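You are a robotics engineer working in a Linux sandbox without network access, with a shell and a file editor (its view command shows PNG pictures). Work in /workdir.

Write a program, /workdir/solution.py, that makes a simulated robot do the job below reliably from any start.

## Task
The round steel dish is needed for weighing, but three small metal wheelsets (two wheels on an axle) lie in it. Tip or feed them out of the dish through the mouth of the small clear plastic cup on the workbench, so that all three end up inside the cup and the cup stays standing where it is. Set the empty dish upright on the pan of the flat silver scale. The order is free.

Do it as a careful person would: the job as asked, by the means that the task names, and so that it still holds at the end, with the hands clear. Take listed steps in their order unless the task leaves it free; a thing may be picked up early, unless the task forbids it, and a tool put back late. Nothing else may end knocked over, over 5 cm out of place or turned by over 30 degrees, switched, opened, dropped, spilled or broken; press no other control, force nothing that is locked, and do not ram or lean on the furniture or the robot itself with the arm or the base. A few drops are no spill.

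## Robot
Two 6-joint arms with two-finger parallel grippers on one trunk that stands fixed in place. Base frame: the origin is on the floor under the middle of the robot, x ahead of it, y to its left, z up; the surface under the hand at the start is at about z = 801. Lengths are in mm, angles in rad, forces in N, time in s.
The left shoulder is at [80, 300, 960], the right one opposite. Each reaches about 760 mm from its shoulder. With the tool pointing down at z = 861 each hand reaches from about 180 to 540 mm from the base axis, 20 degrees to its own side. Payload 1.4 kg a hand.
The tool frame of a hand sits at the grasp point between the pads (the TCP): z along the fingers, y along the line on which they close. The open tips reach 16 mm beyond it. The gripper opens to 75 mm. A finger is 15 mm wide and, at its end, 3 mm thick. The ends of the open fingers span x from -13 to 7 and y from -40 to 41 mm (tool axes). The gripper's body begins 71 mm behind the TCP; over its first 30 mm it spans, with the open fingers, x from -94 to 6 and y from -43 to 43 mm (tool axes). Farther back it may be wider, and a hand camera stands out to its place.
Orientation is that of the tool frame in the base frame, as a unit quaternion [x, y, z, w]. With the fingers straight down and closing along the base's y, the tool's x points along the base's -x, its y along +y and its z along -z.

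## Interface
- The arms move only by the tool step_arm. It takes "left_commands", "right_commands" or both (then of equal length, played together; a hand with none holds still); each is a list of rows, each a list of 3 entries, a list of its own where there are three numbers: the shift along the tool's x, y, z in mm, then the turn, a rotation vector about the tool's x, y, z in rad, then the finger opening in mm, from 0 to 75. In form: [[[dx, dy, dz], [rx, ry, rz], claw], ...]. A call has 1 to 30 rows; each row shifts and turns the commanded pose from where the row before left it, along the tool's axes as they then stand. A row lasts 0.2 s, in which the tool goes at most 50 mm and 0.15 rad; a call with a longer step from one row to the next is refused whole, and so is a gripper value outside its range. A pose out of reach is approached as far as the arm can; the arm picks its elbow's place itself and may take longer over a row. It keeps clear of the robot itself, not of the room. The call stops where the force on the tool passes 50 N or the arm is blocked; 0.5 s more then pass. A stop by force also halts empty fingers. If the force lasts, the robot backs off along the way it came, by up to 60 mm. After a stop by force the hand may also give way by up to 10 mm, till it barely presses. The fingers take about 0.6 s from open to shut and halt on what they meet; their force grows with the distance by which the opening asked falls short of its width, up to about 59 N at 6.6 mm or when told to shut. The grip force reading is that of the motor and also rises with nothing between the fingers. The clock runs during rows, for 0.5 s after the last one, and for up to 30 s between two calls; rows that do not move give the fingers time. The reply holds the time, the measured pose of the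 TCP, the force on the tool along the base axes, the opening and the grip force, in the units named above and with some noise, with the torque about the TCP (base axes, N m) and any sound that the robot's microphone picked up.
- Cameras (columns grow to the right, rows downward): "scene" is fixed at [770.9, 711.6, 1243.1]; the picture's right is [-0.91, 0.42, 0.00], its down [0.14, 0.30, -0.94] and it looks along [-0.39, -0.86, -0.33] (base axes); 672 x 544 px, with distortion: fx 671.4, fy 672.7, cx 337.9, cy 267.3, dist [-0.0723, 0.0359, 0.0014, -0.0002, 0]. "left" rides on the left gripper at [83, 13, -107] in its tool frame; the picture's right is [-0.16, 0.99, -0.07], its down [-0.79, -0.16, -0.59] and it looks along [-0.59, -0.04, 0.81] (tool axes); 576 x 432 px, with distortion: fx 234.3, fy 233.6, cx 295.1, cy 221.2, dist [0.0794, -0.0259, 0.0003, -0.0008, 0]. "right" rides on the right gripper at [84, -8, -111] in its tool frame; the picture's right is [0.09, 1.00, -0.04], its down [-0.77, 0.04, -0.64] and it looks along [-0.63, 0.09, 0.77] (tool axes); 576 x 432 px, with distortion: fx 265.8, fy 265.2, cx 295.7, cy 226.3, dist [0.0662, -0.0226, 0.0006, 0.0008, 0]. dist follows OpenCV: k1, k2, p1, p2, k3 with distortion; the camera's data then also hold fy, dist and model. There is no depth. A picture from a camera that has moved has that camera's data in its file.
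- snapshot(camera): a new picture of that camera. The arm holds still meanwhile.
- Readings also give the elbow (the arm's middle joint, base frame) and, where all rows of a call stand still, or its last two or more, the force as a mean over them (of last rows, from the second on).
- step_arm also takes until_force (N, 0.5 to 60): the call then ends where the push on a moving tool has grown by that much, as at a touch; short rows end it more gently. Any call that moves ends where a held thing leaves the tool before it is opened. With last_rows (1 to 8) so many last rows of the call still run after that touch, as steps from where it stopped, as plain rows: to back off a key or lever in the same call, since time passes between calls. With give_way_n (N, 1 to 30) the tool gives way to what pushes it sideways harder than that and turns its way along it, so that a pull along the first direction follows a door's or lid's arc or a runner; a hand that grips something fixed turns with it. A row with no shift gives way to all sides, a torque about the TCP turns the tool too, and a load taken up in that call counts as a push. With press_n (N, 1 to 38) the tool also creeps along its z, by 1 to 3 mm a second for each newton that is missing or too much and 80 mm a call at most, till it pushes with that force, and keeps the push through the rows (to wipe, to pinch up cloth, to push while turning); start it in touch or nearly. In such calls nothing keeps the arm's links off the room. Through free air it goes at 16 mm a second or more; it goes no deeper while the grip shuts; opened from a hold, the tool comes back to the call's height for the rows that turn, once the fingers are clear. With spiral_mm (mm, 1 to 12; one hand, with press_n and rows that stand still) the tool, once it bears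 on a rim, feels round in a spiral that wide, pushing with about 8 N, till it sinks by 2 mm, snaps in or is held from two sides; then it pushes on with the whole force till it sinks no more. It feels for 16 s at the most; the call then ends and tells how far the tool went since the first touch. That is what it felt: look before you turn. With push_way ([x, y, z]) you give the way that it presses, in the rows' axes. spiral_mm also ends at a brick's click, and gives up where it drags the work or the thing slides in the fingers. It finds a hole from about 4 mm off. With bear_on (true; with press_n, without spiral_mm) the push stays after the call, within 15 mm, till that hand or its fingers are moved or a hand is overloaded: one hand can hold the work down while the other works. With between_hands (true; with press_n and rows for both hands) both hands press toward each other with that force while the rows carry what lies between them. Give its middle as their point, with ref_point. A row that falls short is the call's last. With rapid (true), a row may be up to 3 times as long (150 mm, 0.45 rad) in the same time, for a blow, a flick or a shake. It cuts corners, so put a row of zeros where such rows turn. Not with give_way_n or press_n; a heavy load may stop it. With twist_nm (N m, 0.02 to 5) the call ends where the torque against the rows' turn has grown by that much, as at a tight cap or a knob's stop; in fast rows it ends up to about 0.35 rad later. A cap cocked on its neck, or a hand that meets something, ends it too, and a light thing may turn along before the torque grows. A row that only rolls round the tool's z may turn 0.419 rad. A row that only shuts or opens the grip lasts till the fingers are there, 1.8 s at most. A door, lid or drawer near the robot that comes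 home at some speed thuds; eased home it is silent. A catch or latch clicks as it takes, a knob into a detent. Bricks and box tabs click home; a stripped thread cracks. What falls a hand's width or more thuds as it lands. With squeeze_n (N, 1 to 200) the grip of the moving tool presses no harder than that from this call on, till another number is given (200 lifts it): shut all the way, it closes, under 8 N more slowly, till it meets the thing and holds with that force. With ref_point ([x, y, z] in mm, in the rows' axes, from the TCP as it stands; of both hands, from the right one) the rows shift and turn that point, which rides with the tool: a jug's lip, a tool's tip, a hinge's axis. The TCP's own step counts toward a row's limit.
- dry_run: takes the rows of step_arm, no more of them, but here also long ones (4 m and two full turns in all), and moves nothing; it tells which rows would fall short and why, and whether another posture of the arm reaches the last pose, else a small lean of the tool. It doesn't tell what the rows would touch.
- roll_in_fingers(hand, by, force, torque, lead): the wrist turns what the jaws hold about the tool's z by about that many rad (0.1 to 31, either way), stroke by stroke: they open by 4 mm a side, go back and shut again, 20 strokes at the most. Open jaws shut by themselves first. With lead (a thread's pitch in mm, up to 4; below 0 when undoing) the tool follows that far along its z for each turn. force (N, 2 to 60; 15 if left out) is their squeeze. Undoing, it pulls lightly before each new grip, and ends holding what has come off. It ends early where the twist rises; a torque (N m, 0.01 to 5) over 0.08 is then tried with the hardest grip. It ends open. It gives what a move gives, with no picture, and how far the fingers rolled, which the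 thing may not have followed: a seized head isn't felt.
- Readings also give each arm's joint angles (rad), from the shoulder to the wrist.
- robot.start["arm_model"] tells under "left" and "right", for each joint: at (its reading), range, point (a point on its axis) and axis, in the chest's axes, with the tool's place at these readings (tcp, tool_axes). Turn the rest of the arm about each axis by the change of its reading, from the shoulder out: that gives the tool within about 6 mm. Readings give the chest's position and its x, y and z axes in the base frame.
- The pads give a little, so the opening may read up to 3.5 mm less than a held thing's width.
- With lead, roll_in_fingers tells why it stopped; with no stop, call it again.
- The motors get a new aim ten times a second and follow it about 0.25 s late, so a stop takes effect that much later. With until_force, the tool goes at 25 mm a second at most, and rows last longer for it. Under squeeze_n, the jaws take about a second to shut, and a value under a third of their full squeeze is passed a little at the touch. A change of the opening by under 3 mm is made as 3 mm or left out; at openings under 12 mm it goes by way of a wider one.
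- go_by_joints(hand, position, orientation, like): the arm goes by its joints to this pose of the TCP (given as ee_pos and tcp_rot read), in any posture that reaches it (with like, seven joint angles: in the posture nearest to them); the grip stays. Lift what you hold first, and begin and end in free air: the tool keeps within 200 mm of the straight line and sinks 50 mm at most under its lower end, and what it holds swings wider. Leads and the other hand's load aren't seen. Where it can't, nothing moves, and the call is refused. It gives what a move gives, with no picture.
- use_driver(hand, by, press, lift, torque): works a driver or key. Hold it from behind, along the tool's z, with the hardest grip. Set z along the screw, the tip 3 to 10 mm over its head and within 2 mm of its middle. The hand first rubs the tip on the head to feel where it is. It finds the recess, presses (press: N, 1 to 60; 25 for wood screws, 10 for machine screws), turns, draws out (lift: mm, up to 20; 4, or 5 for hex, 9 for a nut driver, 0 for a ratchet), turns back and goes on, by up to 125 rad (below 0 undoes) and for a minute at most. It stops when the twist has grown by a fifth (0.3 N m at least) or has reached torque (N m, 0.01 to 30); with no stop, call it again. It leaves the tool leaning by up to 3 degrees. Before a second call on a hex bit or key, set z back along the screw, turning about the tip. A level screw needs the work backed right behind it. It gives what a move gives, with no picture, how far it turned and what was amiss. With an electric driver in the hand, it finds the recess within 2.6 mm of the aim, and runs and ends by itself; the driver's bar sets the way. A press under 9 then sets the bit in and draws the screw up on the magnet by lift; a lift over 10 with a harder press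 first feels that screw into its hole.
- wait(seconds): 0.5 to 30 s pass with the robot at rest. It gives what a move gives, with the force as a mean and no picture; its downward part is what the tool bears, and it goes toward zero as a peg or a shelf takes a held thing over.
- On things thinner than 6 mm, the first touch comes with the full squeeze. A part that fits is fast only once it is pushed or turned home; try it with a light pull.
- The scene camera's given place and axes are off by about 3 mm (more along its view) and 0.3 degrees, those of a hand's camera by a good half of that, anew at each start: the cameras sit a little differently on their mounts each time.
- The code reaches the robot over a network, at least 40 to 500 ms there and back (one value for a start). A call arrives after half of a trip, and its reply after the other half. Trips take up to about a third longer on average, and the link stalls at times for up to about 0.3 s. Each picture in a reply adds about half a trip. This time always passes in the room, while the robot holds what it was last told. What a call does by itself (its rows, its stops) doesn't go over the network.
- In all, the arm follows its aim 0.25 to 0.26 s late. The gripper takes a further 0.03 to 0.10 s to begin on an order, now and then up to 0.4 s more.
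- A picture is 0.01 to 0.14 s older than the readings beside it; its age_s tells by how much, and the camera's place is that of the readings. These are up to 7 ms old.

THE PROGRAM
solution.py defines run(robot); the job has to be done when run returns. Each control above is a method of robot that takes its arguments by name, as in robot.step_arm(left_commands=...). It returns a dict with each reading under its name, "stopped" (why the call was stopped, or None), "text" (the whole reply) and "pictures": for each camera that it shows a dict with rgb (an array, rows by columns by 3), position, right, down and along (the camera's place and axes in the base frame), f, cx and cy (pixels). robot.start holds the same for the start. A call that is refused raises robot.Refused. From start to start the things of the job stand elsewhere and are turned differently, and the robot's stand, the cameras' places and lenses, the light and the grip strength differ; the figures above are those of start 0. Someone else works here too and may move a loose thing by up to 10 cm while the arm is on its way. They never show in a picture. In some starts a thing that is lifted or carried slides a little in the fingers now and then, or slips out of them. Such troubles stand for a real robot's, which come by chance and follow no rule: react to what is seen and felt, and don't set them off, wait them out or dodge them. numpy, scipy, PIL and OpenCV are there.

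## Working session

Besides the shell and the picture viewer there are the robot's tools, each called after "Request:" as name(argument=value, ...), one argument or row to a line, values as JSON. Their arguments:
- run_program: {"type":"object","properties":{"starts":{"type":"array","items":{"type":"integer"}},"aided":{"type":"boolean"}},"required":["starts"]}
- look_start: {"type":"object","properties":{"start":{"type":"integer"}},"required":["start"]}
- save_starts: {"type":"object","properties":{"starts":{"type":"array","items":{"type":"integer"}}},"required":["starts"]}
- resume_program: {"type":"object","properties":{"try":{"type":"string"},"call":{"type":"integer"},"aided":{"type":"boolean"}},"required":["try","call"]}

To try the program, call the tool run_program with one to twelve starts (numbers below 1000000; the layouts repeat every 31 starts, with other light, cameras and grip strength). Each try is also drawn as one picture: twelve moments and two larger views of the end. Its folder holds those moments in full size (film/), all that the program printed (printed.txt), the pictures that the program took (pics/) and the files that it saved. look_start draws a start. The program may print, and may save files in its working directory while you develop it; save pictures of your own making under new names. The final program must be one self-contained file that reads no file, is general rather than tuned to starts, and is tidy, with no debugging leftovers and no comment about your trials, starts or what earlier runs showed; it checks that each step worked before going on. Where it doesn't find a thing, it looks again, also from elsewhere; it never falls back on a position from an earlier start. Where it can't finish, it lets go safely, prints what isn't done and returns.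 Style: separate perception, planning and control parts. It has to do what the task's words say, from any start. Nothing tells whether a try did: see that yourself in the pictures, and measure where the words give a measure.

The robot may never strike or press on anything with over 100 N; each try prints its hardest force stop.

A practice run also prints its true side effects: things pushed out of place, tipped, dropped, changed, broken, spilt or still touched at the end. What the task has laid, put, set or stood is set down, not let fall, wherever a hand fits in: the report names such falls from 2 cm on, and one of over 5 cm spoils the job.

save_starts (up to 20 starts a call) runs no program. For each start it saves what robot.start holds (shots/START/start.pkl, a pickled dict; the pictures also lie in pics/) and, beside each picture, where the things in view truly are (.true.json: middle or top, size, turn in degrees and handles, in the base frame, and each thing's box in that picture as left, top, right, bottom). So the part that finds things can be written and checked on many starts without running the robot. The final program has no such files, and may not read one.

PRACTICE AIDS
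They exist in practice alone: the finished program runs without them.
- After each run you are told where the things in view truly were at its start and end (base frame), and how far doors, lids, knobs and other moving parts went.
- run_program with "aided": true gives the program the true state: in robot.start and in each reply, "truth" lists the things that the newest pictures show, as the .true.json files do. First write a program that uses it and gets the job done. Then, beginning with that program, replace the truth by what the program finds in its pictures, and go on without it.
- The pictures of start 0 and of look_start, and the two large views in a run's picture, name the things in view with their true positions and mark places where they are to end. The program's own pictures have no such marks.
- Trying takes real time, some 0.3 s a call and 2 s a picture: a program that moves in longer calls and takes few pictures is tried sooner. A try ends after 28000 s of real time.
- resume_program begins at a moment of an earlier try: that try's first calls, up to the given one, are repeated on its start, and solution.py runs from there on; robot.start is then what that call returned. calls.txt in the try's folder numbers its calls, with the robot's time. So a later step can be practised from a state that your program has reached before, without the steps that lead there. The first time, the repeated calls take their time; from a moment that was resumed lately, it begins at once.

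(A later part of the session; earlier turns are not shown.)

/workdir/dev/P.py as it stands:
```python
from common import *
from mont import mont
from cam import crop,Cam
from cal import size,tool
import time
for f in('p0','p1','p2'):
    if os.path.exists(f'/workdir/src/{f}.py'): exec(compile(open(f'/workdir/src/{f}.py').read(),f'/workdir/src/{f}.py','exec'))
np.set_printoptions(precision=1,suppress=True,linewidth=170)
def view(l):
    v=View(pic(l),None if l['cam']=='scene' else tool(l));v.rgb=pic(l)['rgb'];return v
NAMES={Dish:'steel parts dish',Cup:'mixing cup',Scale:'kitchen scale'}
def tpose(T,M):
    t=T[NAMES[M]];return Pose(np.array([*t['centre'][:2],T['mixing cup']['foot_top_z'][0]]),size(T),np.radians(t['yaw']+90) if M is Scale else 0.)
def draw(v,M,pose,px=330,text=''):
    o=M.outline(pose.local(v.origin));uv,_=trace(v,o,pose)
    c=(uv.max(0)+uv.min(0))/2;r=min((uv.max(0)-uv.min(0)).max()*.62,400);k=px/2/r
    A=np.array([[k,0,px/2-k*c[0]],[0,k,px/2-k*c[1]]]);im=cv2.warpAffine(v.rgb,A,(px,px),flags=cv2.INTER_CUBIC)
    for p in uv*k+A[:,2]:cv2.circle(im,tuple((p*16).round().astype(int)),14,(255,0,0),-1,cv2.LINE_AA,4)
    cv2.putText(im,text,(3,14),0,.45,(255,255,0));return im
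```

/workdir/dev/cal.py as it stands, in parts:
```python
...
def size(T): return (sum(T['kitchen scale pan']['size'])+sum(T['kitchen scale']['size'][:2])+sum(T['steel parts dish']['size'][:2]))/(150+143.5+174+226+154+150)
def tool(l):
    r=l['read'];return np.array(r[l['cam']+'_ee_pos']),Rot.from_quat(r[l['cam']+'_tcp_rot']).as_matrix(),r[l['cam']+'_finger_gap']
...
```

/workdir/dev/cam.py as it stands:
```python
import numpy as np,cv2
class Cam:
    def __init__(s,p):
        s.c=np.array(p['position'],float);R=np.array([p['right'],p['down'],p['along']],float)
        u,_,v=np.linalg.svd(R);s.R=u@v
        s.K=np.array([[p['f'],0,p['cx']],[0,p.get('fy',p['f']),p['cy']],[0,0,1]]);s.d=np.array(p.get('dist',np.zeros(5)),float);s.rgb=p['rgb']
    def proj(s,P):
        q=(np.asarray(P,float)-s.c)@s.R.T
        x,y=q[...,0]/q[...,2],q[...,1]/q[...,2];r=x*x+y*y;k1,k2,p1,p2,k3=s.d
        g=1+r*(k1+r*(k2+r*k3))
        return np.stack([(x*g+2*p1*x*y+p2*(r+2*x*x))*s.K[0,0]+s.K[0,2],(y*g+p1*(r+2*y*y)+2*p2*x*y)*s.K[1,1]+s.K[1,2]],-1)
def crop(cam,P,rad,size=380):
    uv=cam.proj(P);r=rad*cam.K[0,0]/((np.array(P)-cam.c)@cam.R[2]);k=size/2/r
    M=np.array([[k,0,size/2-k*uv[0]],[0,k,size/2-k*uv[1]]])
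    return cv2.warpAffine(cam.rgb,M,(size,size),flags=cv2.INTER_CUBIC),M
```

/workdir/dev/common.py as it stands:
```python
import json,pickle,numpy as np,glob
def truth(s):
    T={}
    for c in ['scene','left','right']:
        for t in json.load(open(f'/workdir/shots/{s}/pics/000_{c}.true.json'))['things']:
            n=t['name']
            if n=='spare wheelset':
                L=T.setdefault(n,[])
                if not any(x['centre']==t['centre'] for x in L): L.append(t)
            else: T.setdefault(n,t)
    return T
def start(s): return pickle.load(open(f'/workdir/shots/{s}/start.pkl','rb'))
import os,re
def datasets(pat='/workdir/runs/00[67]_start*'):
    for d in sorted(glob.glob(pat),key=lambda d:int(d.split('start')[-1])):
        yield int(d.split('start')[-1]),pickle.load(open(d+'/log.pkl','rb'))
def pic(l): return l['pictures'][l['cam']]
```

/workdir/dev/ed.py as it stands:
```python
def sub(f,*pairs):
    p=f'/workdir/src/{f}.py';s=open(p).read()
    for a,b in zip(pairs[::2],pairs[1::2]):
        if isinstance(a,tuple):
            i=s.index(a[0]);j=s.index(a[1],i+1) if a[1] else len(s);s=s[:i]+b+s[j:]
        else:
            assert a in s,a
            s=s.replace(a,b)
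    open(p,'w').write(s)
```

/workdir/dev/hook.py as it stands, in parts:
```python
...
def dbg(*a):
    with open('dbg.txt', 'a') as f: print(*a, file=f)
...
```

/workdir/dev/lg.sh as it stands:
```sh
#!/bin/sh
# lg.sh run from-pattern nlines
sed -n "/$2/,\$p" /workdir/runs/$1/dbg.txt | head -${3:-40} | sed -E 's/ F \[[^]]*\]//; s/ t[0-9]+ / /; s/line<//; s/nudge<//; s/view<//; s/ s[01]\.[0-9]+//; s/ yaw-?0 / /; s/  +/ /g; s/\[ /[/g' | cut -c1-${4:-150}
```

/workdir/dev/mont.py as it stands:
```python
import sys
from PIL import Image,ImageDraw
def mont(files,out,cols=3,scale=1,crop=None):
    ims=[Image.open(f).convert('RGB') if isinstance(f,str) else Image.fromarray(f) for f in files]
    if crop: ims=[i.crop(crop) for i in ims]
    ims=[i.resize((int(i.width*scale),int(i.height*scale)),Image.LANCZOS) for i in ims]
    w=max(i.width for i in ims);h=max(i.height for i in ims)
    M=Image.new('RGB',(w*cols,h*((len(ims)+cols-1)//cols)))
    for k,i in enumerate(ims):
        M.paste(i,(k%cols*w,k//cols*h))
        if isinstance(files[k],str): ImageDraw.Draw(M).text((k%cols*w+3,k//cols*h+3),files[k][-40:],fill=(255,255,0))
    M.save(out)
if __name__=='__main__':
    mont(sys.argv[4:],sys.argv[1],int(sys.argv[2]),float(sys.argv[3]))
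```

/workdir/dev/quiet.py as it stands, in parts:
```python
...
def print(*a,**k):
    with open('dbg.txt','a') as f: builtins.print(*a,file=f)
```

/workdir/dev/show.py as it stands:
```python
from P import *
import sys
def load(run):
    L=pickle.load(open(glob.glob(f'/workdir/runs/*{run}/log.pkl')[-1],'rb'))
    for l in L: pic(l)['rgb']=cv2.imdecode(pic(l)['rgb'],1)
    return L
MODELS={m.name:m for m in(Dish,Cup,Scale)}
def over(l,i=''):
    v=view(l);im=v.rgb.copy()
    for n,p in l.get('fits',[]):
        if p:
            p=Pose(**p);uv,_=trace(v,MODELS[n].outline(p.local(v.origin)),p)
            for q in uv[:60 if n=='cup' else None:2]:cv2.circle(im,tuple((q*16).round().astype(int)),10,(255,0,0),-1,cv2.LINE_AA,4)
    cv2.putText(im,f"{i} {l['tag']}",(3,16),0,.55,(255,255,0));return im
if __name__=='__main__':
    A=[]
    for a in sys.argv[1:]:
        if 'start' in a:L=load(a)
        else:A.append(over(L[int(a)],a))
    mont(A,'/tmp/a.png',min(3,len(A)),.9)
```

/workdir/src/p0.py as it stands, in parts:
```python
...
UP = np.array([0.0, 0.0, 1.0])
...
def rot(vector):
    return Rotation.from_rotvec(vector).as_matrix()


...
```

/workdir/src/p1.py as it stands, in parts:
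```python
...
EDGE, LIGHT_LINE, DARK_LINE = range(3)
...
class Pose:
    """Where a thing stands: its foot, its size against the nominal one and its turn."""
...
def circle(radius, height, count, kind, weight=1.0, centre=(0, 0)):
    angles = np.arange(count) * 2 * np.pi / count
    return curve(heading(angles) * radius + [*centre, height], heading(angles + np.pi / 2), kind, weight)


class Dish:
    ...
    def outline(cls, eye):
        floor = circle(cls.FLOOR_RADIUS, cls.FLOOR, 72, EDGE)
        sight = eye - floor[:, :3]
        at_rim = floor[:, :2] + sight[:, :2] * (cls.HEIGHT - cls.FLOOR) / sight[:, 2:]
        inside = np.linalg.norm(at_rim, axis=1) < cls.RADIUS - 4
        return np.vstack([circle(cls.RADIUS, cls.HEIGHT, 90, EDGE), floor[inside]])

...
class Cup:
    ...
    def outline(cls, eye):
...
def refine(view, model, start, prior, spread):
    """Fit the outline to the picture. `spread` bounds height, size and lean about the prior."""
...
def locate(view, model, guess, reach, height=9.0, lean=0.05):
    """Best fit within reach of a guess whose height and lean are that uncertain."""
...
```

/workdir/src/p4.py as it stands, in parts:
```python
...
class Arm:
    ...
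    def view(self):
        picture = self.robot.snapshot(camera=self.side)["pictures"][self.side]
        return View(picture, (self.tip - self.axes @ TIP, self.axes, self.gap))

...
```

Request:
run_program(
  starts=[13,17,21],
  aided=true,
)

```text
start 13: the program ran to its end; ended at 343 s after 236 calls; force stops 0; side effects: none; picture: runs/014_start13/film.png
truly, at the start (base frame, mm): spare wheelset middle [508.0, 187.0, 771.0], turned -75.0 degrees; mixing cup middle [416.0, -17.0, 776.0], turned -101.0 degrees; spare wheelset middle [521.0, 135.0, 771.0], turned -75.0 degrees; spare wheelset middle [478.0, 151.0, 771.0], turned -75.0 degrees; steel parts dish middle [501.0, 157.0, 772.0], turned -75.0 degrees; kitchen scale pan top [486.0, -202.0, 769.0], turned -81.0 degrees; kitchen scale tare button middle [395.0, -268.0, 770.0], slid to -0.0 (shut 0.0, open 2.0); kitchen scale middle [469.0, -204.0, 761.0], turned -81.0 degrees
truly, at the end (base frame, mm): spare wheelset middle [415.0, -24.0, 762.0], turned 121.0 degrees; mixing cup middle [417.0, -20.0, 776.0], turned -99.0 degrees; spare wheelset middle [423.0, -15.0, 762.0], turned -134.0 degrees; spare wheelset middle [417.0, -14.0, 761.0], turned -61.0 degrees; steel parts dish middle [495.0, -200.0, 789.0], turned -105.0 degrees; kitchen scale pan top [486.0, -202.0, 769.0], turned -81.0 degrees; kitchen scale tare button middle [395.0, -268.0, 770.0], slid to -0.0 (shut 0.0, open 2.0); kitchen scale middle [469.0, -204.0, 761.0], turned -81.0 degrees
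truly, parts that move: kitchen scale tare button slides from 0 (shut) to 2 (open) mm: -0 at the start, -0 to -0 on the way, -0 at the end; rear truck turns from 0 (shut) to 4 (open) degrees: 0 at the start, 0 to 0 on the way, 0 at the end; motor flywheel turns from 0 (shut) to 360 (open) degrees: 0 at the start, 0 to 0 on the way, 0 at the end; rear coupler turns from 0 (shut) to 18 (open) degrees: -0 at the start, -0 to -0 on the way, -0 at the end; top pedestal drawer slides from 0 (shut) to 434 (open) mm: 0 at the start, 0 to 0 on the way, 0 at the end; wire harness turns from -100 (shut) to 0 (open) degrees: -0 at the start, -0 to -0 on the way, -0 at the end; front truck turns from 0 (shut) to 4 (open) degrees: -0 at the start, -0 to -0 on the way, -0 at the end; harness socket turns from -25 (shut) to 90 (open) degrees: -25 at the start, -25 to -25 on the way, -25 at the end

start 17: the program ran to its end; ended at 289 s after 191 calls; force stops 0; side effects: none; picture: runs/014_start17/film.png
truly, at the start (base frame, mm): spare wheelset middle [484.0, 154.0, 841.0], turned -96.0 degrees; mixing cup middle [359.0, -99.0, 847.0], turned 74.0 degrees; spare wheelset middle [477.0, 97.0, 841.0], turned -96.0 degrees; spare wheelset middle [439.0, 130.0, 841.0], turned -96.0 degrees; steel parts dish middle [465.0, 127.0, 842.0], turned -96.0 degrees; kitchen scale pan top [441.0, -299.0, 839.0], turned -80.0 degrees; kitchen scale middle [423.0, -302.0, 830.0], turned -80.0 degrees; kitchen scale tare button middle [345.0, -374.0, 840.0], slid to -0.0 (shut 0.0, open 2.0); soldering iron cord middle [708.0, -274.0, 825.0]; soldering iron middle [761.0, -162.0, 859.0], turned 0.0 degrees; wire harness middle [737.0, 467.0, 899.0], turned to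 -0.0 degrees (shut -100.0, open 0.0); harness socket middle [736.0, 473.0, 913.0], turned to -25.0 degrees (shut -25.0, open 90.0); soldering iron stand middle [778.0, -162.0, 845.0], turned -90.0 degrees; wedge foam cradle middle [798.0, 464.0, 847.0]; locomotive shell middle [810.0, 466.0, 887.0], turned -78.0 degrees
truly, at the end (base frame, mm): spare wheelset middle [357.0, -104.0, 830.0], turned -46.0 degrees; mixing cup middle [359.0, -101.0, 847.0], turned 74.0 degrees; spare wheelset middle [354.0, -104.0, 832.0], turned -67.0 degrees; spare wheelset middle [363.0, -93.0, 830.0], turned 64.0 degrees; steel parts dish middle [443.0, -299.0, 861.0], turned -143.0 degrees; kitchen scale pan top [441.0, -299.0, 839.0], turned -80.0 degrees; kitchen scale tare button middle [345.0, -374.0, 840.0], slid to -0.0 (shut 0.0, open 2.0); kitchen scale middle [423.0, -302.0, 830.0], turned -80.0 degrees; steel probe middle [641.0, 374.0, 823.0], turned -29.0 degrees
truly, parts that move: kitchen scale tare button slides from 0 (shut) to 2 (open) mm: -0 at the start, -0 to -0 on the way, -0 at the end; wire harness turns from -100 (shut) to 0 (open) degrees: -0 at the start, -0 to -0 on the way, -0 at the end; harness socket turns from -25 (shut) to 90 (open) degrees: -25 at the start, -25 to -25 on the way, -25 at the end; rear coupler turns from 0 (shut) to 18 (open) degrees: 0 at the start, 0 to 0 on the way, 0 at the end; rear truck turns from 0 (shut) to 4 (open) degrees: 0 at the start, 0 to 0 on the way, 0 at the end; motor flywheel turns from 0 (shut) to 360 (open) degrees: 0 at the start, 0 to 0 on the way, 0 at the end; rear truck trailing wheelset turns from 0 (shut) to 360 (open) degrees: 0 at the start, 0 to 0 on the way, 0 at the end; top pedestal drawer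 slides from 0 (shut) to 473 (open) mm: 0 at the start, 0 to 0 on the way, 0 at the end

start 21: the program ran to its end; ended at 351 s after 232 calls; force stops 0; side effects: none; picture: runs/014_start21/film.png
truly, at the start (base frame, mm): spare wheelset middle [516.0, 245.0, 750.0], turned -96.0 degrees; mixing cup middle [437.0, 0.0, 755.0], turned -127.0 degrees; spare wheelset middle [511.0, 193.0, 750.0], turned -96.0 degrees; spare wheelset middle [477.0, 223.0, 750.0], turned -96.0 degrees; steel parts dish middle [500.0, 220.0, 751.0], turned -96.0 degrees; kitchen scale pan top [537.0, -176.0, 748.0], turned -96.0 degrees; kitchen scale tare button middle [435.0, -217.0, 749.0], slid to -0.0 (shut 0.0, open 2.0); kitchen scale middle [520.0, -174.0, 740.0], turned -96.0 degrees
truly, at the end (base frame, mm): spare wheelset middle [441.0, 6.0, 740.0], turned -119.0 degrees; mixing cup middle [436.0, 3.0, 755.0], turned -126.0 degrees; spare wheelset middle [431.0, 5.0, 743.0], turned 178.0 degrees; spare wheelset middle [443.0, -2.0, 746.0], turned 172.0 degrees; steel parts dish middle [542.0, -175.0, 768.0], turned -130.0 degrees; kitchen scale pan top [537.0, -176.0, 748.0], turned -96.0 degrees; kitchen scale tare button middle [435.0, -217.0, 749.0], slid to -0.0 (shut 0.0, open 2.0); kitchen scale middle [520.0, -174.0, 740.0], turned -96.0 degrees
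truly, parts that move: kitchen scale tare button slides from 0 (shut) to 2 (open) mm: -0 at the start, -0 to -0 on the way, -0 at the end; rear truck turns from 0 (shut) to 4 (open) degrees: 0 at the start, 0 to 0 on the way, 0 at the end; rear coupler turns from 0 (shut) to 18 (open) degrees: 0 at the start, 0 to 0 on the way, 0 at the end; motor flywheel turns from 0 (shut) to 360 (open) degrees: 0 at the start, 0 to 0 on the way, 0 at the end; harness socket turns from -25 (shut) to 90 (open) degrees: -25 at the start, -25 to -25 on the way, -25 at the end; wire harness turns from -100 (shut) to 0 (open) degrees: -0 at the start, -0 to -0 on the way, -0 at the end; top pedestal drawer slides from 0 (shut) to 423 (open) mm: 0 at the start, 0 to 0 on the way, 0 at the end; rear truck trailing wheelset turns from 0 (shut) to 360 (open) degrees: 0 at the start, 0 to 0 on the way, 0 at the end
```

```bash
cd /workdir && cat > dev/ws.py <<'E'
import sys,re,glob
# compact wheelset story
for r in sys.argv[1:]:
    print('==',r);last=None
    for l in open(glob.glob(f'/workdir/runs/*{r}/dbg.txt')[-1]):
        if l.startswith('PIC'):
            pic=l.split()[1];w=sorted(re.findall(r'w(\[[^]]*\])',l));cup=re.findall(r'cup\[(\d+),(-?\d+)',l)
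            if cup:C=list(map(int,cup[0]))
            w=[x for x in w if abs(eval(x)[0]-C[0])+abs(eval(x)[1]-C[1])>20]
        elif l.startswith('wheelsets'):
            print(pic,re.sub(r'\.\d? *',' ',l[10:].strip()).replace(' ]',']'),'' if w==last else 'TRUE '+' '.join(w));last=w
        elif l.startswith('DROP') or 'STOP' in l:print(l.strip()[:150])
        elif 'rise<take' in l:print('  take gap',l.split('gap')[1].strip())
E
python dev/ws.py 014_start13 014_start17 014_start21
```

```text
== 014_start13
4 [525 138] y10 99; [480 155] y15 93; [514 191] y10 90; TRUE [478,151,771] [508,187,771] [521,135,771]
5 [530 138] y15 130; [519 192] y20 112; [482 154] y15 94; [504 151] y95 25; 
6 [519 192] y15 108; [527 143] y15 104; [485 156] y15 84; TRUE [478,151,771] [508,187,771] [517,140,771]
7 [525 140] y15 146; [516 188] y15 114; [482 152] y15 99; 
8 [480 162] y15 98; [492 156] y10 68; [513 188] y15 54; [561 148] y75 25; TRUE [475,161,771] [486,155,771] [507,187,771]
9 [513 188] y15 127; [490 157] y0 116; 
DROPPED 0.75
10 [488 168] y20 92; [501 162] y10 90; [491 220] y25 9; TRUE [475,161,771] [486,155,771] [538,-13,757]
11 [476 161] y15 74; [489 154] y10 52; [536 112] y35 11; [496 173] y115 8; 
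DROPPED 0.55
12 [479 162] y10 50; [506 162] y50 17; [511 107] y0 13; TRUE [471,160,771] [503,54,757] [538,-13,757]
13 [474 162] y10 131; [447 139] y110 25; [548 185] y125 14; [552 142] y60 13; 
DROPPED 0.2
14 [468 144] y15 49; [505 161] y50 17; [507 106] y10 13; TRUE [465,141,771] [503,54,757] [538,-13,757]
15 [468 143] y10 152; [450 140] y115 25; [549 185] y110 20; [560 162] y90 11; 
19 [505 162] y55 16; [494 107] y0 13; [472 117] y120 11; [543 121] y40 10; TRUE [503,54,757] [538,-13,757]
20 [504 166] y110 20; [560 159] y90 13; [555 195] y125 13; [534 114] y20 12; 
21 [503 163] y80 27; [562 158] y75 25; [559 187] y105 22; [494 224] y15 10; 
39 [502 53] y170 116; [438 -1] y115 2; [389 56] y70 2; [496 99] y115 2; 
40 [504 55] y170 106; [524 57] y145 3; [498 100] y110 2; [450 -2] y10 2; 
44 [497 99] y115 2; [391 56] y40 2; [441 -5] y150 2; [412 17] y90 2; TRUE [538,-13,757]
45 [540 -15] y160 83; [ 481 -125] y10 6; [453 -58] y175 2; 
46 [537 -17] y155 85; [460 -50] y105 6; [450 -76] y90 3; [ 500 -112] y60 2; 
== 014_start17
4 [496 158] y170 141; [447 137] y170 93; [483 102] y165 41; TRUE [439,130,841] [477,97,841] [484,154,841]
5 [492 157] y165 100; [442 136] y170 91; [478 101] y165 61; [496 97] y110 21; 
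DROPPED 0.75
6 [446 136] y165 75; [482 102] y160 50; [470 136] y110 22; TRUE [433,-54,826] [439,130,841] [476,96,841]
7 [446 131] y175 71; [481 95] y170 60; 
DROPPED 0.55
8 [447 137] y170 110; [470 127] y75 20; [533 118] y65 20; TRUE [432,-18,826] [433,-54,826] [439,130,841]
9 [444 129] y170 89; [530 143] y105 16; [454 67] y170 13; [447 180] y20 11; 
DROPPED 0.2
10 [437 96] y165 66; [470 130] y90 20; [535 129] y90 20; [527 163] y120 11; TRUE [432,-18,826] [432,87,841] [433,-54,826]
11 [435 87] y165 77; [435 74] y160 20; [491 175] y160 18; [525 94] y50 13; 
15 [530 120] y70 24; [467 124] y90 21; [517 163] y150 12; [485 189] y170 8; TRUE [432,-18,826] [433,-54,826]
16 [472 121] y55 17; [439 71] y120 13; [487 62] y0 12; [419 93] y110 11; 
17 [470 133] y115 21; [519 94] y45 18; [536 131] y90 13; 
34 [430 -40] y150 102; [430 -3] y150 82; 
35 [433 -9] y150 122; [433 -46] y150 119; 
39 [423 -5] y150 83; [327 28] y105 3; [442 70] y115 2; [475 10] y165 2; TRUE [432,-18,826]
40 [431 -11] y155 125; [415 -47] y125 4; [443 5] y160 4; [348 -17] y80 4; 
== 014_start21
5 [478 229] y175 119; [520 251] y175 98; [512 198] y175 36; TRUE [477,223,750] [511,193,750] [516,245,750]
6 [519 247] y175 152; [478 224] y175 118; [504 198] y5 52; 
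DROPPED 0.75
7 [519 250] y175 107; [515 199] y-0 45; [501 215] y95 21; TRUE [472,51,737] [511,193,750] [517,244,750]
8 [512 192] y175 102; [518 245] y175 92; [494 167] y5 14; [542 182] y45 14; 
DROPPED 0.55
9 [518 247] y175 109; [499 217] y90 22; [552 236] y100 19; [552 206] y60 17; TRUE [472,51,737] [517,244,750] [564,56,737]
10 [519 243] y175 159; [496 223] y120 17; [556 233] y110 16; [533 176] y55 13; 
DROPPED 0.2
11 [508 195] y170 67; [501 214] y90 27; [554 238] y105 21; TRUE [472,51,737] [505,194,750] [564,56,737]
12 [505 195] y165 78; [553 209] y65 24; [498 216] y125 16; 
16 [507 221] y90 22; [514 280] y175 3; [501 252] y100 3; [490 203] y20 2; TRUE [472,51,737] [564,56,737]
17 [503 219] y60 18; [477 172] y130 11; [513 167] y20 11; [548 189] y55 10; 
18 [500 220] y115 16; [536 184] y50 12; [554 218] y95 8; [485 173] y170 7; 
36 [471 53] y155 82; [400 86] y85 3; [417 103] y115 2; [436 60] y120 2; 
37 [471 51] y155 104; [458 37] y55 5; [432 36] y155 4; [498 67] y150 4; 
41 [399 88] y120 3; [456 36] y50 3; [545 82] y115 2; [413 103] y25 2; TRUE [564,56,737]
42 [528 234] y160 2; [490 157] y125 2; [461 175] y45 2; [424 204] y95 1; 
43 [498 -75] y115 3; [469 -75] y50 3; [426 -56] y10 2; [522 -51] y15 2; 
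44 [333 135] y155 35; [328 112] y115 31; [346 81] y110 31; 
45 [570 58] y160 96; [555 80] y125 3; [544 56] y130 2; [631 70] y70 1; 
46 [564 56] y160 94; [526 46] y155 3; [628 171] y135 3; [549 75] y105 3; 
```

```bash
cd /workdir && dev/lg.sh 014_start13 'PIC 5 ' 58 150 | sed -E 's/ cup\[.*//' | grep -v -E '^wheelsets|look_at'; cd dev; python show.py 014_start13 5 7 9
```

```text
PIC 5 left c15 line_up<feed w[508,187,771]
find dish [510.7 162. 745.9] lean[-2.9 10.5] sc0.83
pinch [538.2 140.9 761.9] [11.5 3. -55.7]
 l c16 travel<take [536.9 141.6 796. ] err [-1.3 0.7 -7.9] tilt11 gap 25.0 
 l c17 settle [538.7 140.8 778.6] err [3.3 -0.8 6.3] tilt12 gap 25.0 
 l c18 settle [538.1 140.9 766.8] err [2.9 -0.7 6.4] tilt12 gap 25.0 
 l c19 touch_down [538.3 140.8 766.5] err [3.6 -1. 10.3] tilt12 gap 25.0 
 l c20 touch_down [538.3 140.8 766.3] err [3.6 -1. 12.6] tilt12 gap 25.0 
 l c21 touch_down [538.3 140.8 766.3] err [3.7 -1. 15.1] tilt12 gap 25.0 
 l c22 touch_down [538.3 141. 765.8] err [3.8 -0.8 17.1] tilt12 gap 25.0 
 l c23 shift<take [537.3 144.6 766.2] err [2.8 2.8 12.6] tilt13 gap 0.0 
 l c24 shift<rise [531.5 145.7 828.2] err [-3.1 3.9 -10.2] tilt11 gap 0.0 
 l c25 shift<rise [531.4 145.7 828.1] err [-3.1 3.9 -10.3] tilt11 gap 0.0 
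find dish [515.4 161.9 745.1] lean[-1.6 6.9] sc0.89
pinch [534.6 144.9 760.5] [9.6 2.8 -56.1]
 l c28 travel<line_up [534.7 144.5 805.1] err [0.1 -0.4 2.7] tilt10 gap 54.0 
PIC 7 left c29 line_up<feed w[508,187,771]^1
find dish [510.6 157.9 744.8] lean[0.8 9.4] sc0.86
pinch [532.7 142.2 760.2] [7.2 5.1 -56.3]
 l c30 travel<take [532.5 142.2 805.3] err [-0.1 -0.1 3.2] tilt9 gap 36.2 
 l c31 settle [529.7 143.6 773.2] err [0.6 0.1 4.9] tilt9 gap 24.2 
 l c32 settle [531.7 142.8 774.7] err [0.7 0.3 0.9] tilt9 gap 24.2 
 l c33 settle [532.3 141.6 766.9] err [1.6 -0.7 5.5] tilt9 gap 24.0 
 l c34 touch_down [532.2 141.9 766.6] err [2.8 -0.8 9.6] tilt9 gap 24.2 
 l c35 touch_down [532.4 142.1 766.8] err [4.4 -1.1 13.3] tilt9 gap 24.2 
 l c36 touch_down [532.3 142.5 766.6] err [6.3 -1.4 17.8] tilt9 gap 24.0 
 l c37 touch_down [532.1 142.3 766.1] err [8.1 -2.3 21.5] tilt9 gap 24.0 
 l c38 shift<take [535.4 136.9 765.8] err [11.3 -7.7 16.2] tilt9 gap 0.0 
 l c39 shift<rise [520.8 142.7 830.3] err [-3.2 -1.9 -8. ] tilt7 gap 0.0 
find dish [507.8 160.1 747.2] lean[0.2 6.3] sc0.83
pinch [520. 190.7 762. ] [4.7 3.2 -56.7]
 l c42 travel<line_up [517.8 191.3 798.5] err [-2.3 0.7 -5.4] tilt5 gap 54.2 
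PIC 9 left c43 line_up<feed w[507,187,771]^10
find dish [506.9 160.7 746.1] lean[-2.1 10.2] sc0.87
pinch [520.6 190.6 760.8] [0.8 0.9 -57. ]
 l c44 travel<take [519.5 188.8 807.1] err [-1.1 -1.8 4.3] tilt1 gap 30.2 
 l c45 settle [519.5 190.1 777.2] err [1.9 -3.1 6.8] tilt1 gap 24.2 
 l c46 settle [519. 191.5 765.3] err [2.4 -2.6 8.7] tilt1 gap 24.2 
 l c47 touch_down [518.8 191.5 765. ] err [3.5 -2.8 11.7] tilt1 gap 24.2 
 l c48 touch_down [518.9 191.5 765.1] err [3.7 -2.9 14.3] tilt1 gap 24.2 
 l c49 touch_down [519. 191.5 765.1] err [3.8 -2.9 16.8] tilt1 gap 24.2 
 l c50 touch_down [518.9 191.6 764.8] err [3.8 -2.8 19. ] tilt1 gap 24.2 
 l c51 shift<take [518.2 192.2 765.3] err [3.2 -2.2 14.5] tilt1 gap 9.5 
 l c52 shift<rise [511.5 194.4 830.2] err [-3.6 -0. -8.2] tilt2 gap 9.5 
 l c53 rel<feed [455.2 30.2 827. ] err [-1.9 0.8 -6. ] tilt12 gap 9.5 
 l c54 rel<feed [455.1 30.2 826.5] err [-2. 0.8 -6.5] tilt11 gap 15.5 
 l c55 rel<feed [455.2 30.4 826.5] err [-1.9 1. -6.5] tilt11 gap 0.0 
DROPPED 0.75
 l c56 shift<rise [454.5 30.5 829.3] err [-2.5 1.1 -9.1] tilt11 gap 0.0 
```

View /tmp/a.png

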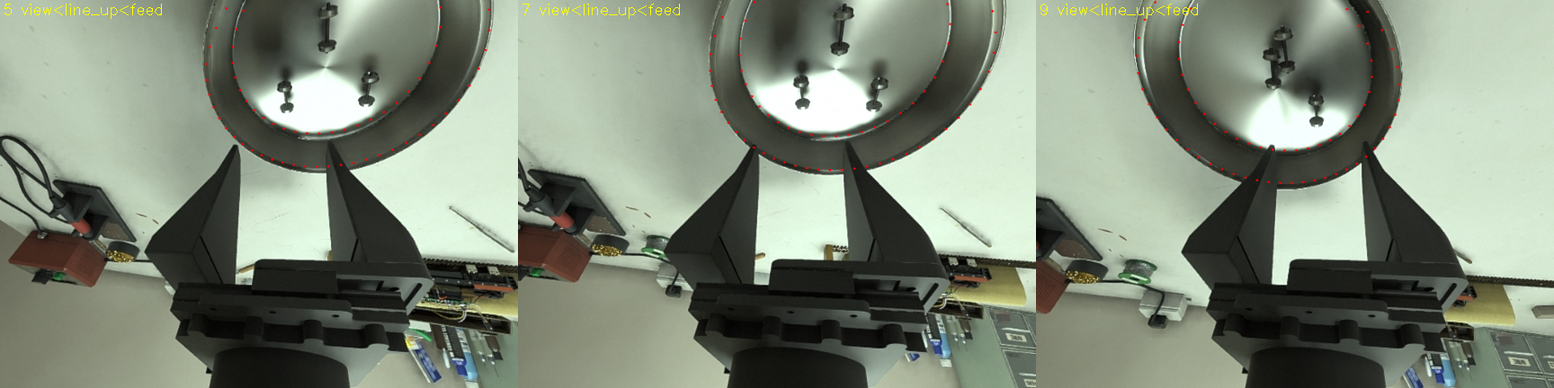

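```bash
cd /workdir/dev && cat > t13.py <<'E'
from show import *
L=load('014_start13');A=[]
for i in(4,5):
    v=view(L[i]);p=Pose(**L[i]['fits'][0][1]);print(p)
    A.append(draw(v,Dish,p,640))
    for ly in (0,3,6,9,12):
        g=replace(p,lean=(p.lean[0],np.radians(ly)));q=locate(v,Dish,g,25,9,0.002);print(ly,q.foot,round(q.score,3))
mont(A,'/tmp/a.png',2,1)
print(size(truth(13)))
E
python t13.py
```

```text
Pose(foot=array([506.9, 161.9, 747.3]), size=np.float64(0.9373428110695275), yaw=np.float64(1.4576421766963985e-11), lean=(np.float64(-0.03935333587664388), np.float64(0.06455543859627537)), score=0.8957927174595445)
0 [500.7 162.2 747.4] 0.878
3 [505.2 162.  747.7] 0.892
6 [510.1 161.9 748. ] 0.896
9 [514.7 161.9 748.2] 0.883
12 [521.3 161.9 748.2] 0.851
Pose(foot=array([510.7, 162. , 745.9]), size=np.float64(0.9373427833255371), yaw=np.float64(1.6102978152562046e-11), lean=(np.float64(-0.05074792638896663), np.float64(0.18316750784398844)), score=0.8337098251975521)
0 [498.3 161.7 750.8] 0.762
3 [503.4 162.6 749.6] 0.784
6 [506.6 162.3 748.5] 0.805
9 [508.5 161.7 746.6] 0.837
12 [512.7 162.  745.7] 0.847
0.9283208020050125
```

View /tmp/a.png

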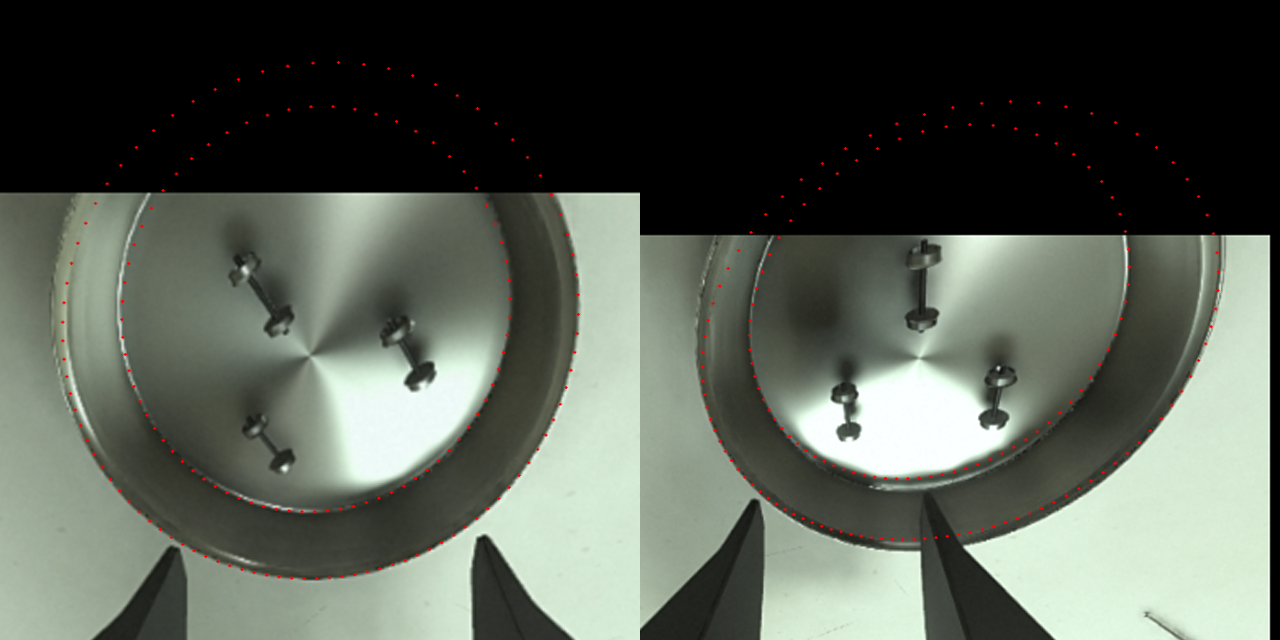

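```bash
cd /workdir/dev && cat > t14.py <<'E'
from show import *
def cases(pat):
    for d in sorted(glob.glob(pat)):
        run=d.split('/')[-1];L=None;lines=open(d+'/dbg.txt').read().split('\n')
        for k,l in enumerate(lines):
            if l.startswith('PIC') and 'line_up' in l:
                i=int(l.split()[1]);td=None;pin=None
                for m in lines[k+1:]:
                    if m.startswith('PIC'):break
                    if m.startswith('pinch') and '[' in m:pin=float(re.findall(r'\[([^]]*)\]',m)[0].split()[2])
                    if 'touch_down' in m:td=float(re.findall(r'\[([^]]*)\]',m)[0].split()[2])
                L=L or load(run)
                if td and L[i]['fits'][0][0]=='dish':yield run,i,L[i],td-pin
if __name__=='__main__':
  E=[]
  for run,i,l,e in cases('/workdir/runs/01[24]_*'):
    v=view(l);p=Pose(**l['fits'][0][1]);g=replace(p,lean=(0,0))
    q=refine(v,Dish,p,g,(9,1e-4,.05));r=refine(v,Dish,q,g,(9,1e-4,.05))
    E.append([e,e+p.foot[2]-q.foot[2],e+p.foot[2]-r.foot[2]])
    print(run,i,np.array(E[-1]),np.degrees(p.lean),np.degrees(q.lean),'%.2f %.2f'%(p.score,q.score))
  print(np.mean(E,0),np.std(E,0))
E
python t14.py
```

```text
012_start1 5 [1.3 1.3 1.3] [-2.8  3.1] [-2.8  3.1] 0.86 0.86
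012_start1 10 [1.8 1.8 1.8] [-2.4  4.2] [-2.2  4. ] 0.93 0.93
012_start1 15 [0.8 1.  1. ] [-2.7  4.3] [-2.5  4.2] 0.87 0.87
012_start28 5 [1.7 2.6 2.9] [-0.4  1.8] [-0.9  0.8] 0.93 0.93
012_start28 10 [-0.8 -1.4 -1.4] [0.2 1.2] [1.4 1.6] 0.93 0.93
012_start28 15 [-0.8 -0.8 -0.8] [0.5 2.7] [0.8 0.6] 0.94 0.94
012_start3 5 [ 0.1 -0.6 -0.6] [ 0.1 -2.1] [ 0.6 -2.3] 0.90 0.89
012_start3 10 [1.7 0.7 0.7] [-0.8 -3.3] [ 0.  -1.8] 0.91 0.87
012_start3 15 [-1.3 -1.3 -1.3] [ 0.5 -2.1] [ 0.5 -2.1] 0.91 0.91
012_start6 5 [2.  2.1 2.1] [-5.2 -0.2] [-5.1 -0.3] 0.86 0.86
012_start6 10 [-0.8 -0.9 -0.9] [-4.1 -0.4] [-4.  -0.4] 0.84 0.84
012_start6 15 [-1.1 -1.1 -1. ] [-5.   1.8] [-4.9  1.8] 0.83 0.83
014_start13 5 [3.9 1.6 1.5] [-2.9 10.5] [0.2 2.5] 0.83 0.77
014_start13 7 [5.9 6.2 6.4] [0.8 9.4] [1.8 8.7] 0.86 0.84
014_start13 9 [4.  4.4 4.6] [-2.1 10.2] [-2.6  9.4] 0.87 0.86
014_start13 11 [2.  2.1 2.1] [-1.7  8.2] [-1.6  7.8] 0.91 0.91
014_start13 13 [1.5 1.5 1.5] [0.9 1.5] [0.9 1.5] 0.93 0.93
014_start13 15 [1.5 0.8 0.8] [0.1 4.3] [-0.4  2.3] 0.86 0.86
014_start17 5 [7.3 4.4 3.4] [-3.9  2.4] [-2.4 -0.1] 0.94 0.93
014_start17 7 [2.2 2.1 2.1] [-1.4  0.7] [-0.7 -0. ] 0.91 0.90
014_start17 9 [4.3 2.5 2.5] [-2.4  3. ] [-2.4  0.7] 0.93 0.92
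014_start17 11 [-0.3 -0.   0. ] [-1.1  2.5] [-0.7  2.3] 0.88 0.88
014_start21 6 [3.7 4.7 4.7] [-1.9  1.6] [-1.7  1. ] 0.88 0.87
014_start21 8 [2.6 2.5 2.4] [-2.3  3.3] [-1.2  2.3] 0.82 0.80
014_start21 10 [3. 3. 3.] [-0.2  3. ] [-0.2  2.8] 0.88 0.88
014_start21 12 [2.3 2.2 2.2] [-1.9  3.5] [-1.   1.6] 0.81 0.79
[1.9 1.6 1.6] [2.1 1.9 1.9]
```

```bash
cd /workdir/dev && cat > /tmp/e.py <<'E'
from ed import sub
sub('p1','EDGE, LIGHT_LINE, DARK_LINE = range(3)','EDGE, OUTERMOST_EDGE, LIGHT_LINE, DARK_LINE = range(4)',
'floor = circle(cls.FLOOR_RADIUS, cls.FLOOR, 72, EDGE)','floor = circle(cls.FLOOR_RADIUS, cls.FLOOR, 72, FK)',
'< cls.RADIUS - 4','< cls.RADIUS - 9',
'circle(cls.RADIUS, cls.HEIGHT, 90, EDGE)','circle(cls.RADIUS, cls.HEIGHT, 90, RK)',
'''    response = np.choose(outline[:, 6:7].astype(int), [abs(slope), -bend, bend]).clip(0)
''','''    beyond = cv2.dilate(abs(slope), np.uint8([SG * np.arange(-36, 37) > 9]))
    response = np.choose(outline[:, 6:7].astype(int), [abs(slope), abs(slope) - SUP * beyond, -bend, bend]).clip(0)
''')
E
PYTHONPATH=. python /tmp/e.py; cat > t15.py <<'E'
from t14 import *
import P
C=[(r,i,view(l),Pose(**l['fits'][0][1]),e) for r,i,l,e in cases('/workdir/runs/01[24]_*')]
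for P.FK,P.RK,P.SG,P.SUP in((0,0,1,0),(0,1,1,.7),(0,1,-1,.7),(1,1,-1,.7),(0,1,-1,1.),(1,1,-1,1.),(1,1,-1,1.5)):
    E=[]
    for r,i,v,p,e in C:
        q=locate(v,Dish,replace(p,lean=tuple(np.multiply(p.lean,.5))),25)
        E.append([e+p.foot[2]-q.foot[2],*np.degrees(q.lean),q.score*100])
    E=np.array(E);runs=np.array([c[0] for c in C]);D=E-np.array([E[runs==r].mean(0) for r in runs])
    print(P.FK,P.RK,P.SG,P.SUP,'mean',E.mean(0),'sd',E.std(0),'within',D.std(0),'max',E[:,0].max().round(1),E[12:18,2])
E
python t15.py
```

```text
0 0 1 0 mean [ 1.7 -1.1  2.  89.8] sd [1.9 1.8 2.6 3.4] within [1.4 1.  1.7 2.6] max 7.3 [4.  8.3 9.2 2.4 1.5 2.2]
0 1 1 0.7 mean [nan nan nan nan] sd [nan nan nan nan] within [nan nan nan nan] max nan [nan nan nan nan nan nan]
0 1 -1 0.7 mean [nan nan nan nan] sd [nan nan nan nan] within [nan nan nan nan] max nan [nan nan nan nan nan nan]
1 1 -1 0.7 mean [nan nan nan nan] sd [nan nan nan nan] within [nan nan nan nan] max nan [nan nan nan nan nan nan]
0 1 -1 1.0 mean [nan nan nan nan] sd [nan nan nan nan] within [nan nan nan nan] max nan [nan nan nan nan nan nan]
1 1 -1 1.0 mean [nan nan nan nan] sd [nan nan nan nan] within [nan nan nan nan] max nan [nan nan nan nan nan nan]
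1 1 -1 1.5 mean [nan nan nan nan] sd [nan nan nan nan] within [nan nan nan nan] max nan [nan nan nan nan nan nan]/workdir/src/p1.py:279: RuntimeWarning: overflow encountered in square
  strength = response[rows, best] ** 2
/workdir/src/p1.py:280: RuntimeWarning: invalid value encountered in divide
  return across[rows, best], normals, outline[:, 7] * strength / (strength + 4 * view.noise ** 2)
/workdir/src/p1.py:274: RuntimeWarning: overflow encountered in multiply
  response = np.choose(outline[:, 6:7].astype(int), [abs(slope), abs(slope) - SUP * beyond, -bend, bend]).clip(0)
/workdir/src/p1.py:275: RuntimeWarning: invalid value encountered in multiply
  response *= cv2.erode(sample(view.free, across), np.ones((1, 13))) > 0.99
/workdir/src/p1.py:277: RuntimeWarning: invalid value encountered in multiply
  best = np.argmax(np.sqrt(response) * crest * np.exp(-0.5 * (offsets / window) ** 2), axis=1)
```

```bash
cd /workdir/dev && sed -i 's/np.arange(-36, 37) > 9\]))/np.arange(-36, 37) > 9])).clip(0)/' ../src/p1.py && python t15.py
```

```text
0 0 1 0 mean [ 1.7 -1.1  2.  89.8] sd [1.9 1.8 2.6 3.4] within [1.4 1.  1.7 2.6] max 7.3 [4.  8.3 9.2 2.4 1.5 2.2]
0 1 1 0.7 mean [ 2.  -1.3  2.3 90. ] sd [2.5 1.8 3.2 3.3] within [1.4 1.1 2.1 2.4] max 7.1 [11.9  8.3  9.   2.4  1.5  1.4]
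0 1 -1 0.7 mean [ 1.1 -1.   1.5 88.5] sd [1.8 1.6 1.7 4.4] within [1.  0.8 0.9 3.1] max 5.0 [2.9 2.3 5.5 2.3 1.4 2.1]
1 1 -1 0.7 mean [ 1.  -0.9  1.5 88.2] sd [1.7 1.6 1.5 4.5] within [0.9 0.8 0.6 3.1] max 4.3 [2.9 2.4 2.8 2.3 1.4 2.2]
0 1 -1 1.0 mean [ 1.3 -1.   1.1 88.3] sd [1.7 1.7 1.8 4.4] within [0.9 0.8 0.9 3.2] max 5.7 [2.9 2.4 4.4 3.2 0.6 2.1]
1 1 -1 1.0 mean [ 1.1 -0.7  1.  87.8] sd [1.5 1.5 1.6 4.3] within [0.7 0.7 0.6 2.9] max 3.1 [2.9 2.3 2.3 2.8 0.6 1.8]
1 1 -1 1.5 mean [ 1.  -0.8  0.9 87.4] sd [1.3 1.7 1.6 4.2] within [0.8 0.6 0.7 2.8] max 2.7 [2.9 2.2 2.  2.2 0.6 1.8]
```

```bash
cd /workdir/dev && cat > t16.py <<'E'
from show import *
import P
exec(open('/workdir/src/p3.py').read(),P.__dict__)
from cal import tool
S=[];Hd=[]
for s,D in datasets():
    l=[l for l in D['log'] if l['cam']=='scene'][0];S.append((s,view(l),tpose(D['truth'],Dish)))
for d in sorted(glob.glob('/workdir/runs/01[24]_*')):
    L=load(d.split('/')[-1])
    for l in L:
        if l['tag'].startswith('view<carry') and l['cam']=='right' and l.get('fits') and l['fits'][0][0]=='dish':Hd.append((d,view(l),Pose(**l['fits'][0][1]),tool(l)))
        elif Hd and Hd[-1][0]==d:break
for P.FK,P.RK,P.SG,P.SUP in((0,0,1,0),(1,1,-1,1.),(1,1,-1,1.4)):
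    E=[]
    for s,v,t in S:
        if s==19:continue
        p=locate(v,Dish,t,25);ratio=v.origin[2]/(801*p.size+v.origin[2]-p.foot[2]);f=v.origin+ratio*(p.foot-v.origin)
        E.append([*(f-t.foot),(ratio*p.size/t.size-1)*100,p.score*100])
    print(P.SUP,'scene mean',np.mean(E,0),'sd',np.std(E,0),'min',np.min(E,0)[-1].round())
    E=[]
    for d,v,p,(pos,ax,g) in Hd:
        q=locate(v,Dish,p,10,4,.02);R=rot([*q.lean,0]);q=refine(v,Dish,q,p,(9,1e-4,.08));R=rot([*q.lean,0])
        E.append([*(ax.T@R@(q.foot-v.pivot)),*(ax.T@R@UP*57)[:2],q.score*100])
    E=np.array(E);runs=np.array([c[0] for c in Hd]);D=E-np.array([E[runs==r].mean(0) for r in runs])
    print('  held mean',E.mean(0),'within',D.std(0),'max',abs(D).max(0),'min',E[:,-1].min().round())
E
python t16.py
```

```text
0 scene mean [ 0.4  0.   0.   0.1 85.1] sd [3.5 5.7 4.3 0.5 4.1] min 78.0
  held mean [  3.9 -54.9  44.8  -9.4 -18.2  91.9] within [0.5 0.9 0.9 0.3 0.3 1.7] max [1.7 2.8 3.  1.  0.7 4.9] min 85.0
1.0 scene mean [ 0.7  0.   0.4  0.1 85.2] sd [3.6 5.7 4.2 0.5 4.2] min 78.0
  held mean [  4.2 -54.5  44.3  -9.4 -17.9  91.5] within [0.5 0.7 0.9 0.3 0.3 2.1] max [1.6 1.8 2.3 0.8 0.7 8.9] min 80.0
1.4 scene mean [ 0.7 -0.   0.6  0.1 85.3] sd [3.6 5.8 4.1 0.5 4.1] min 78.0
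  held mean [  4.3 -54.3  44.2  -9.3 -17.9  91.4] within [0.5 0.6 0.9 0.3 0.3 2.2] max [1.6 1.7 2.5 0.8 0.9 9. ] min 80.0
```

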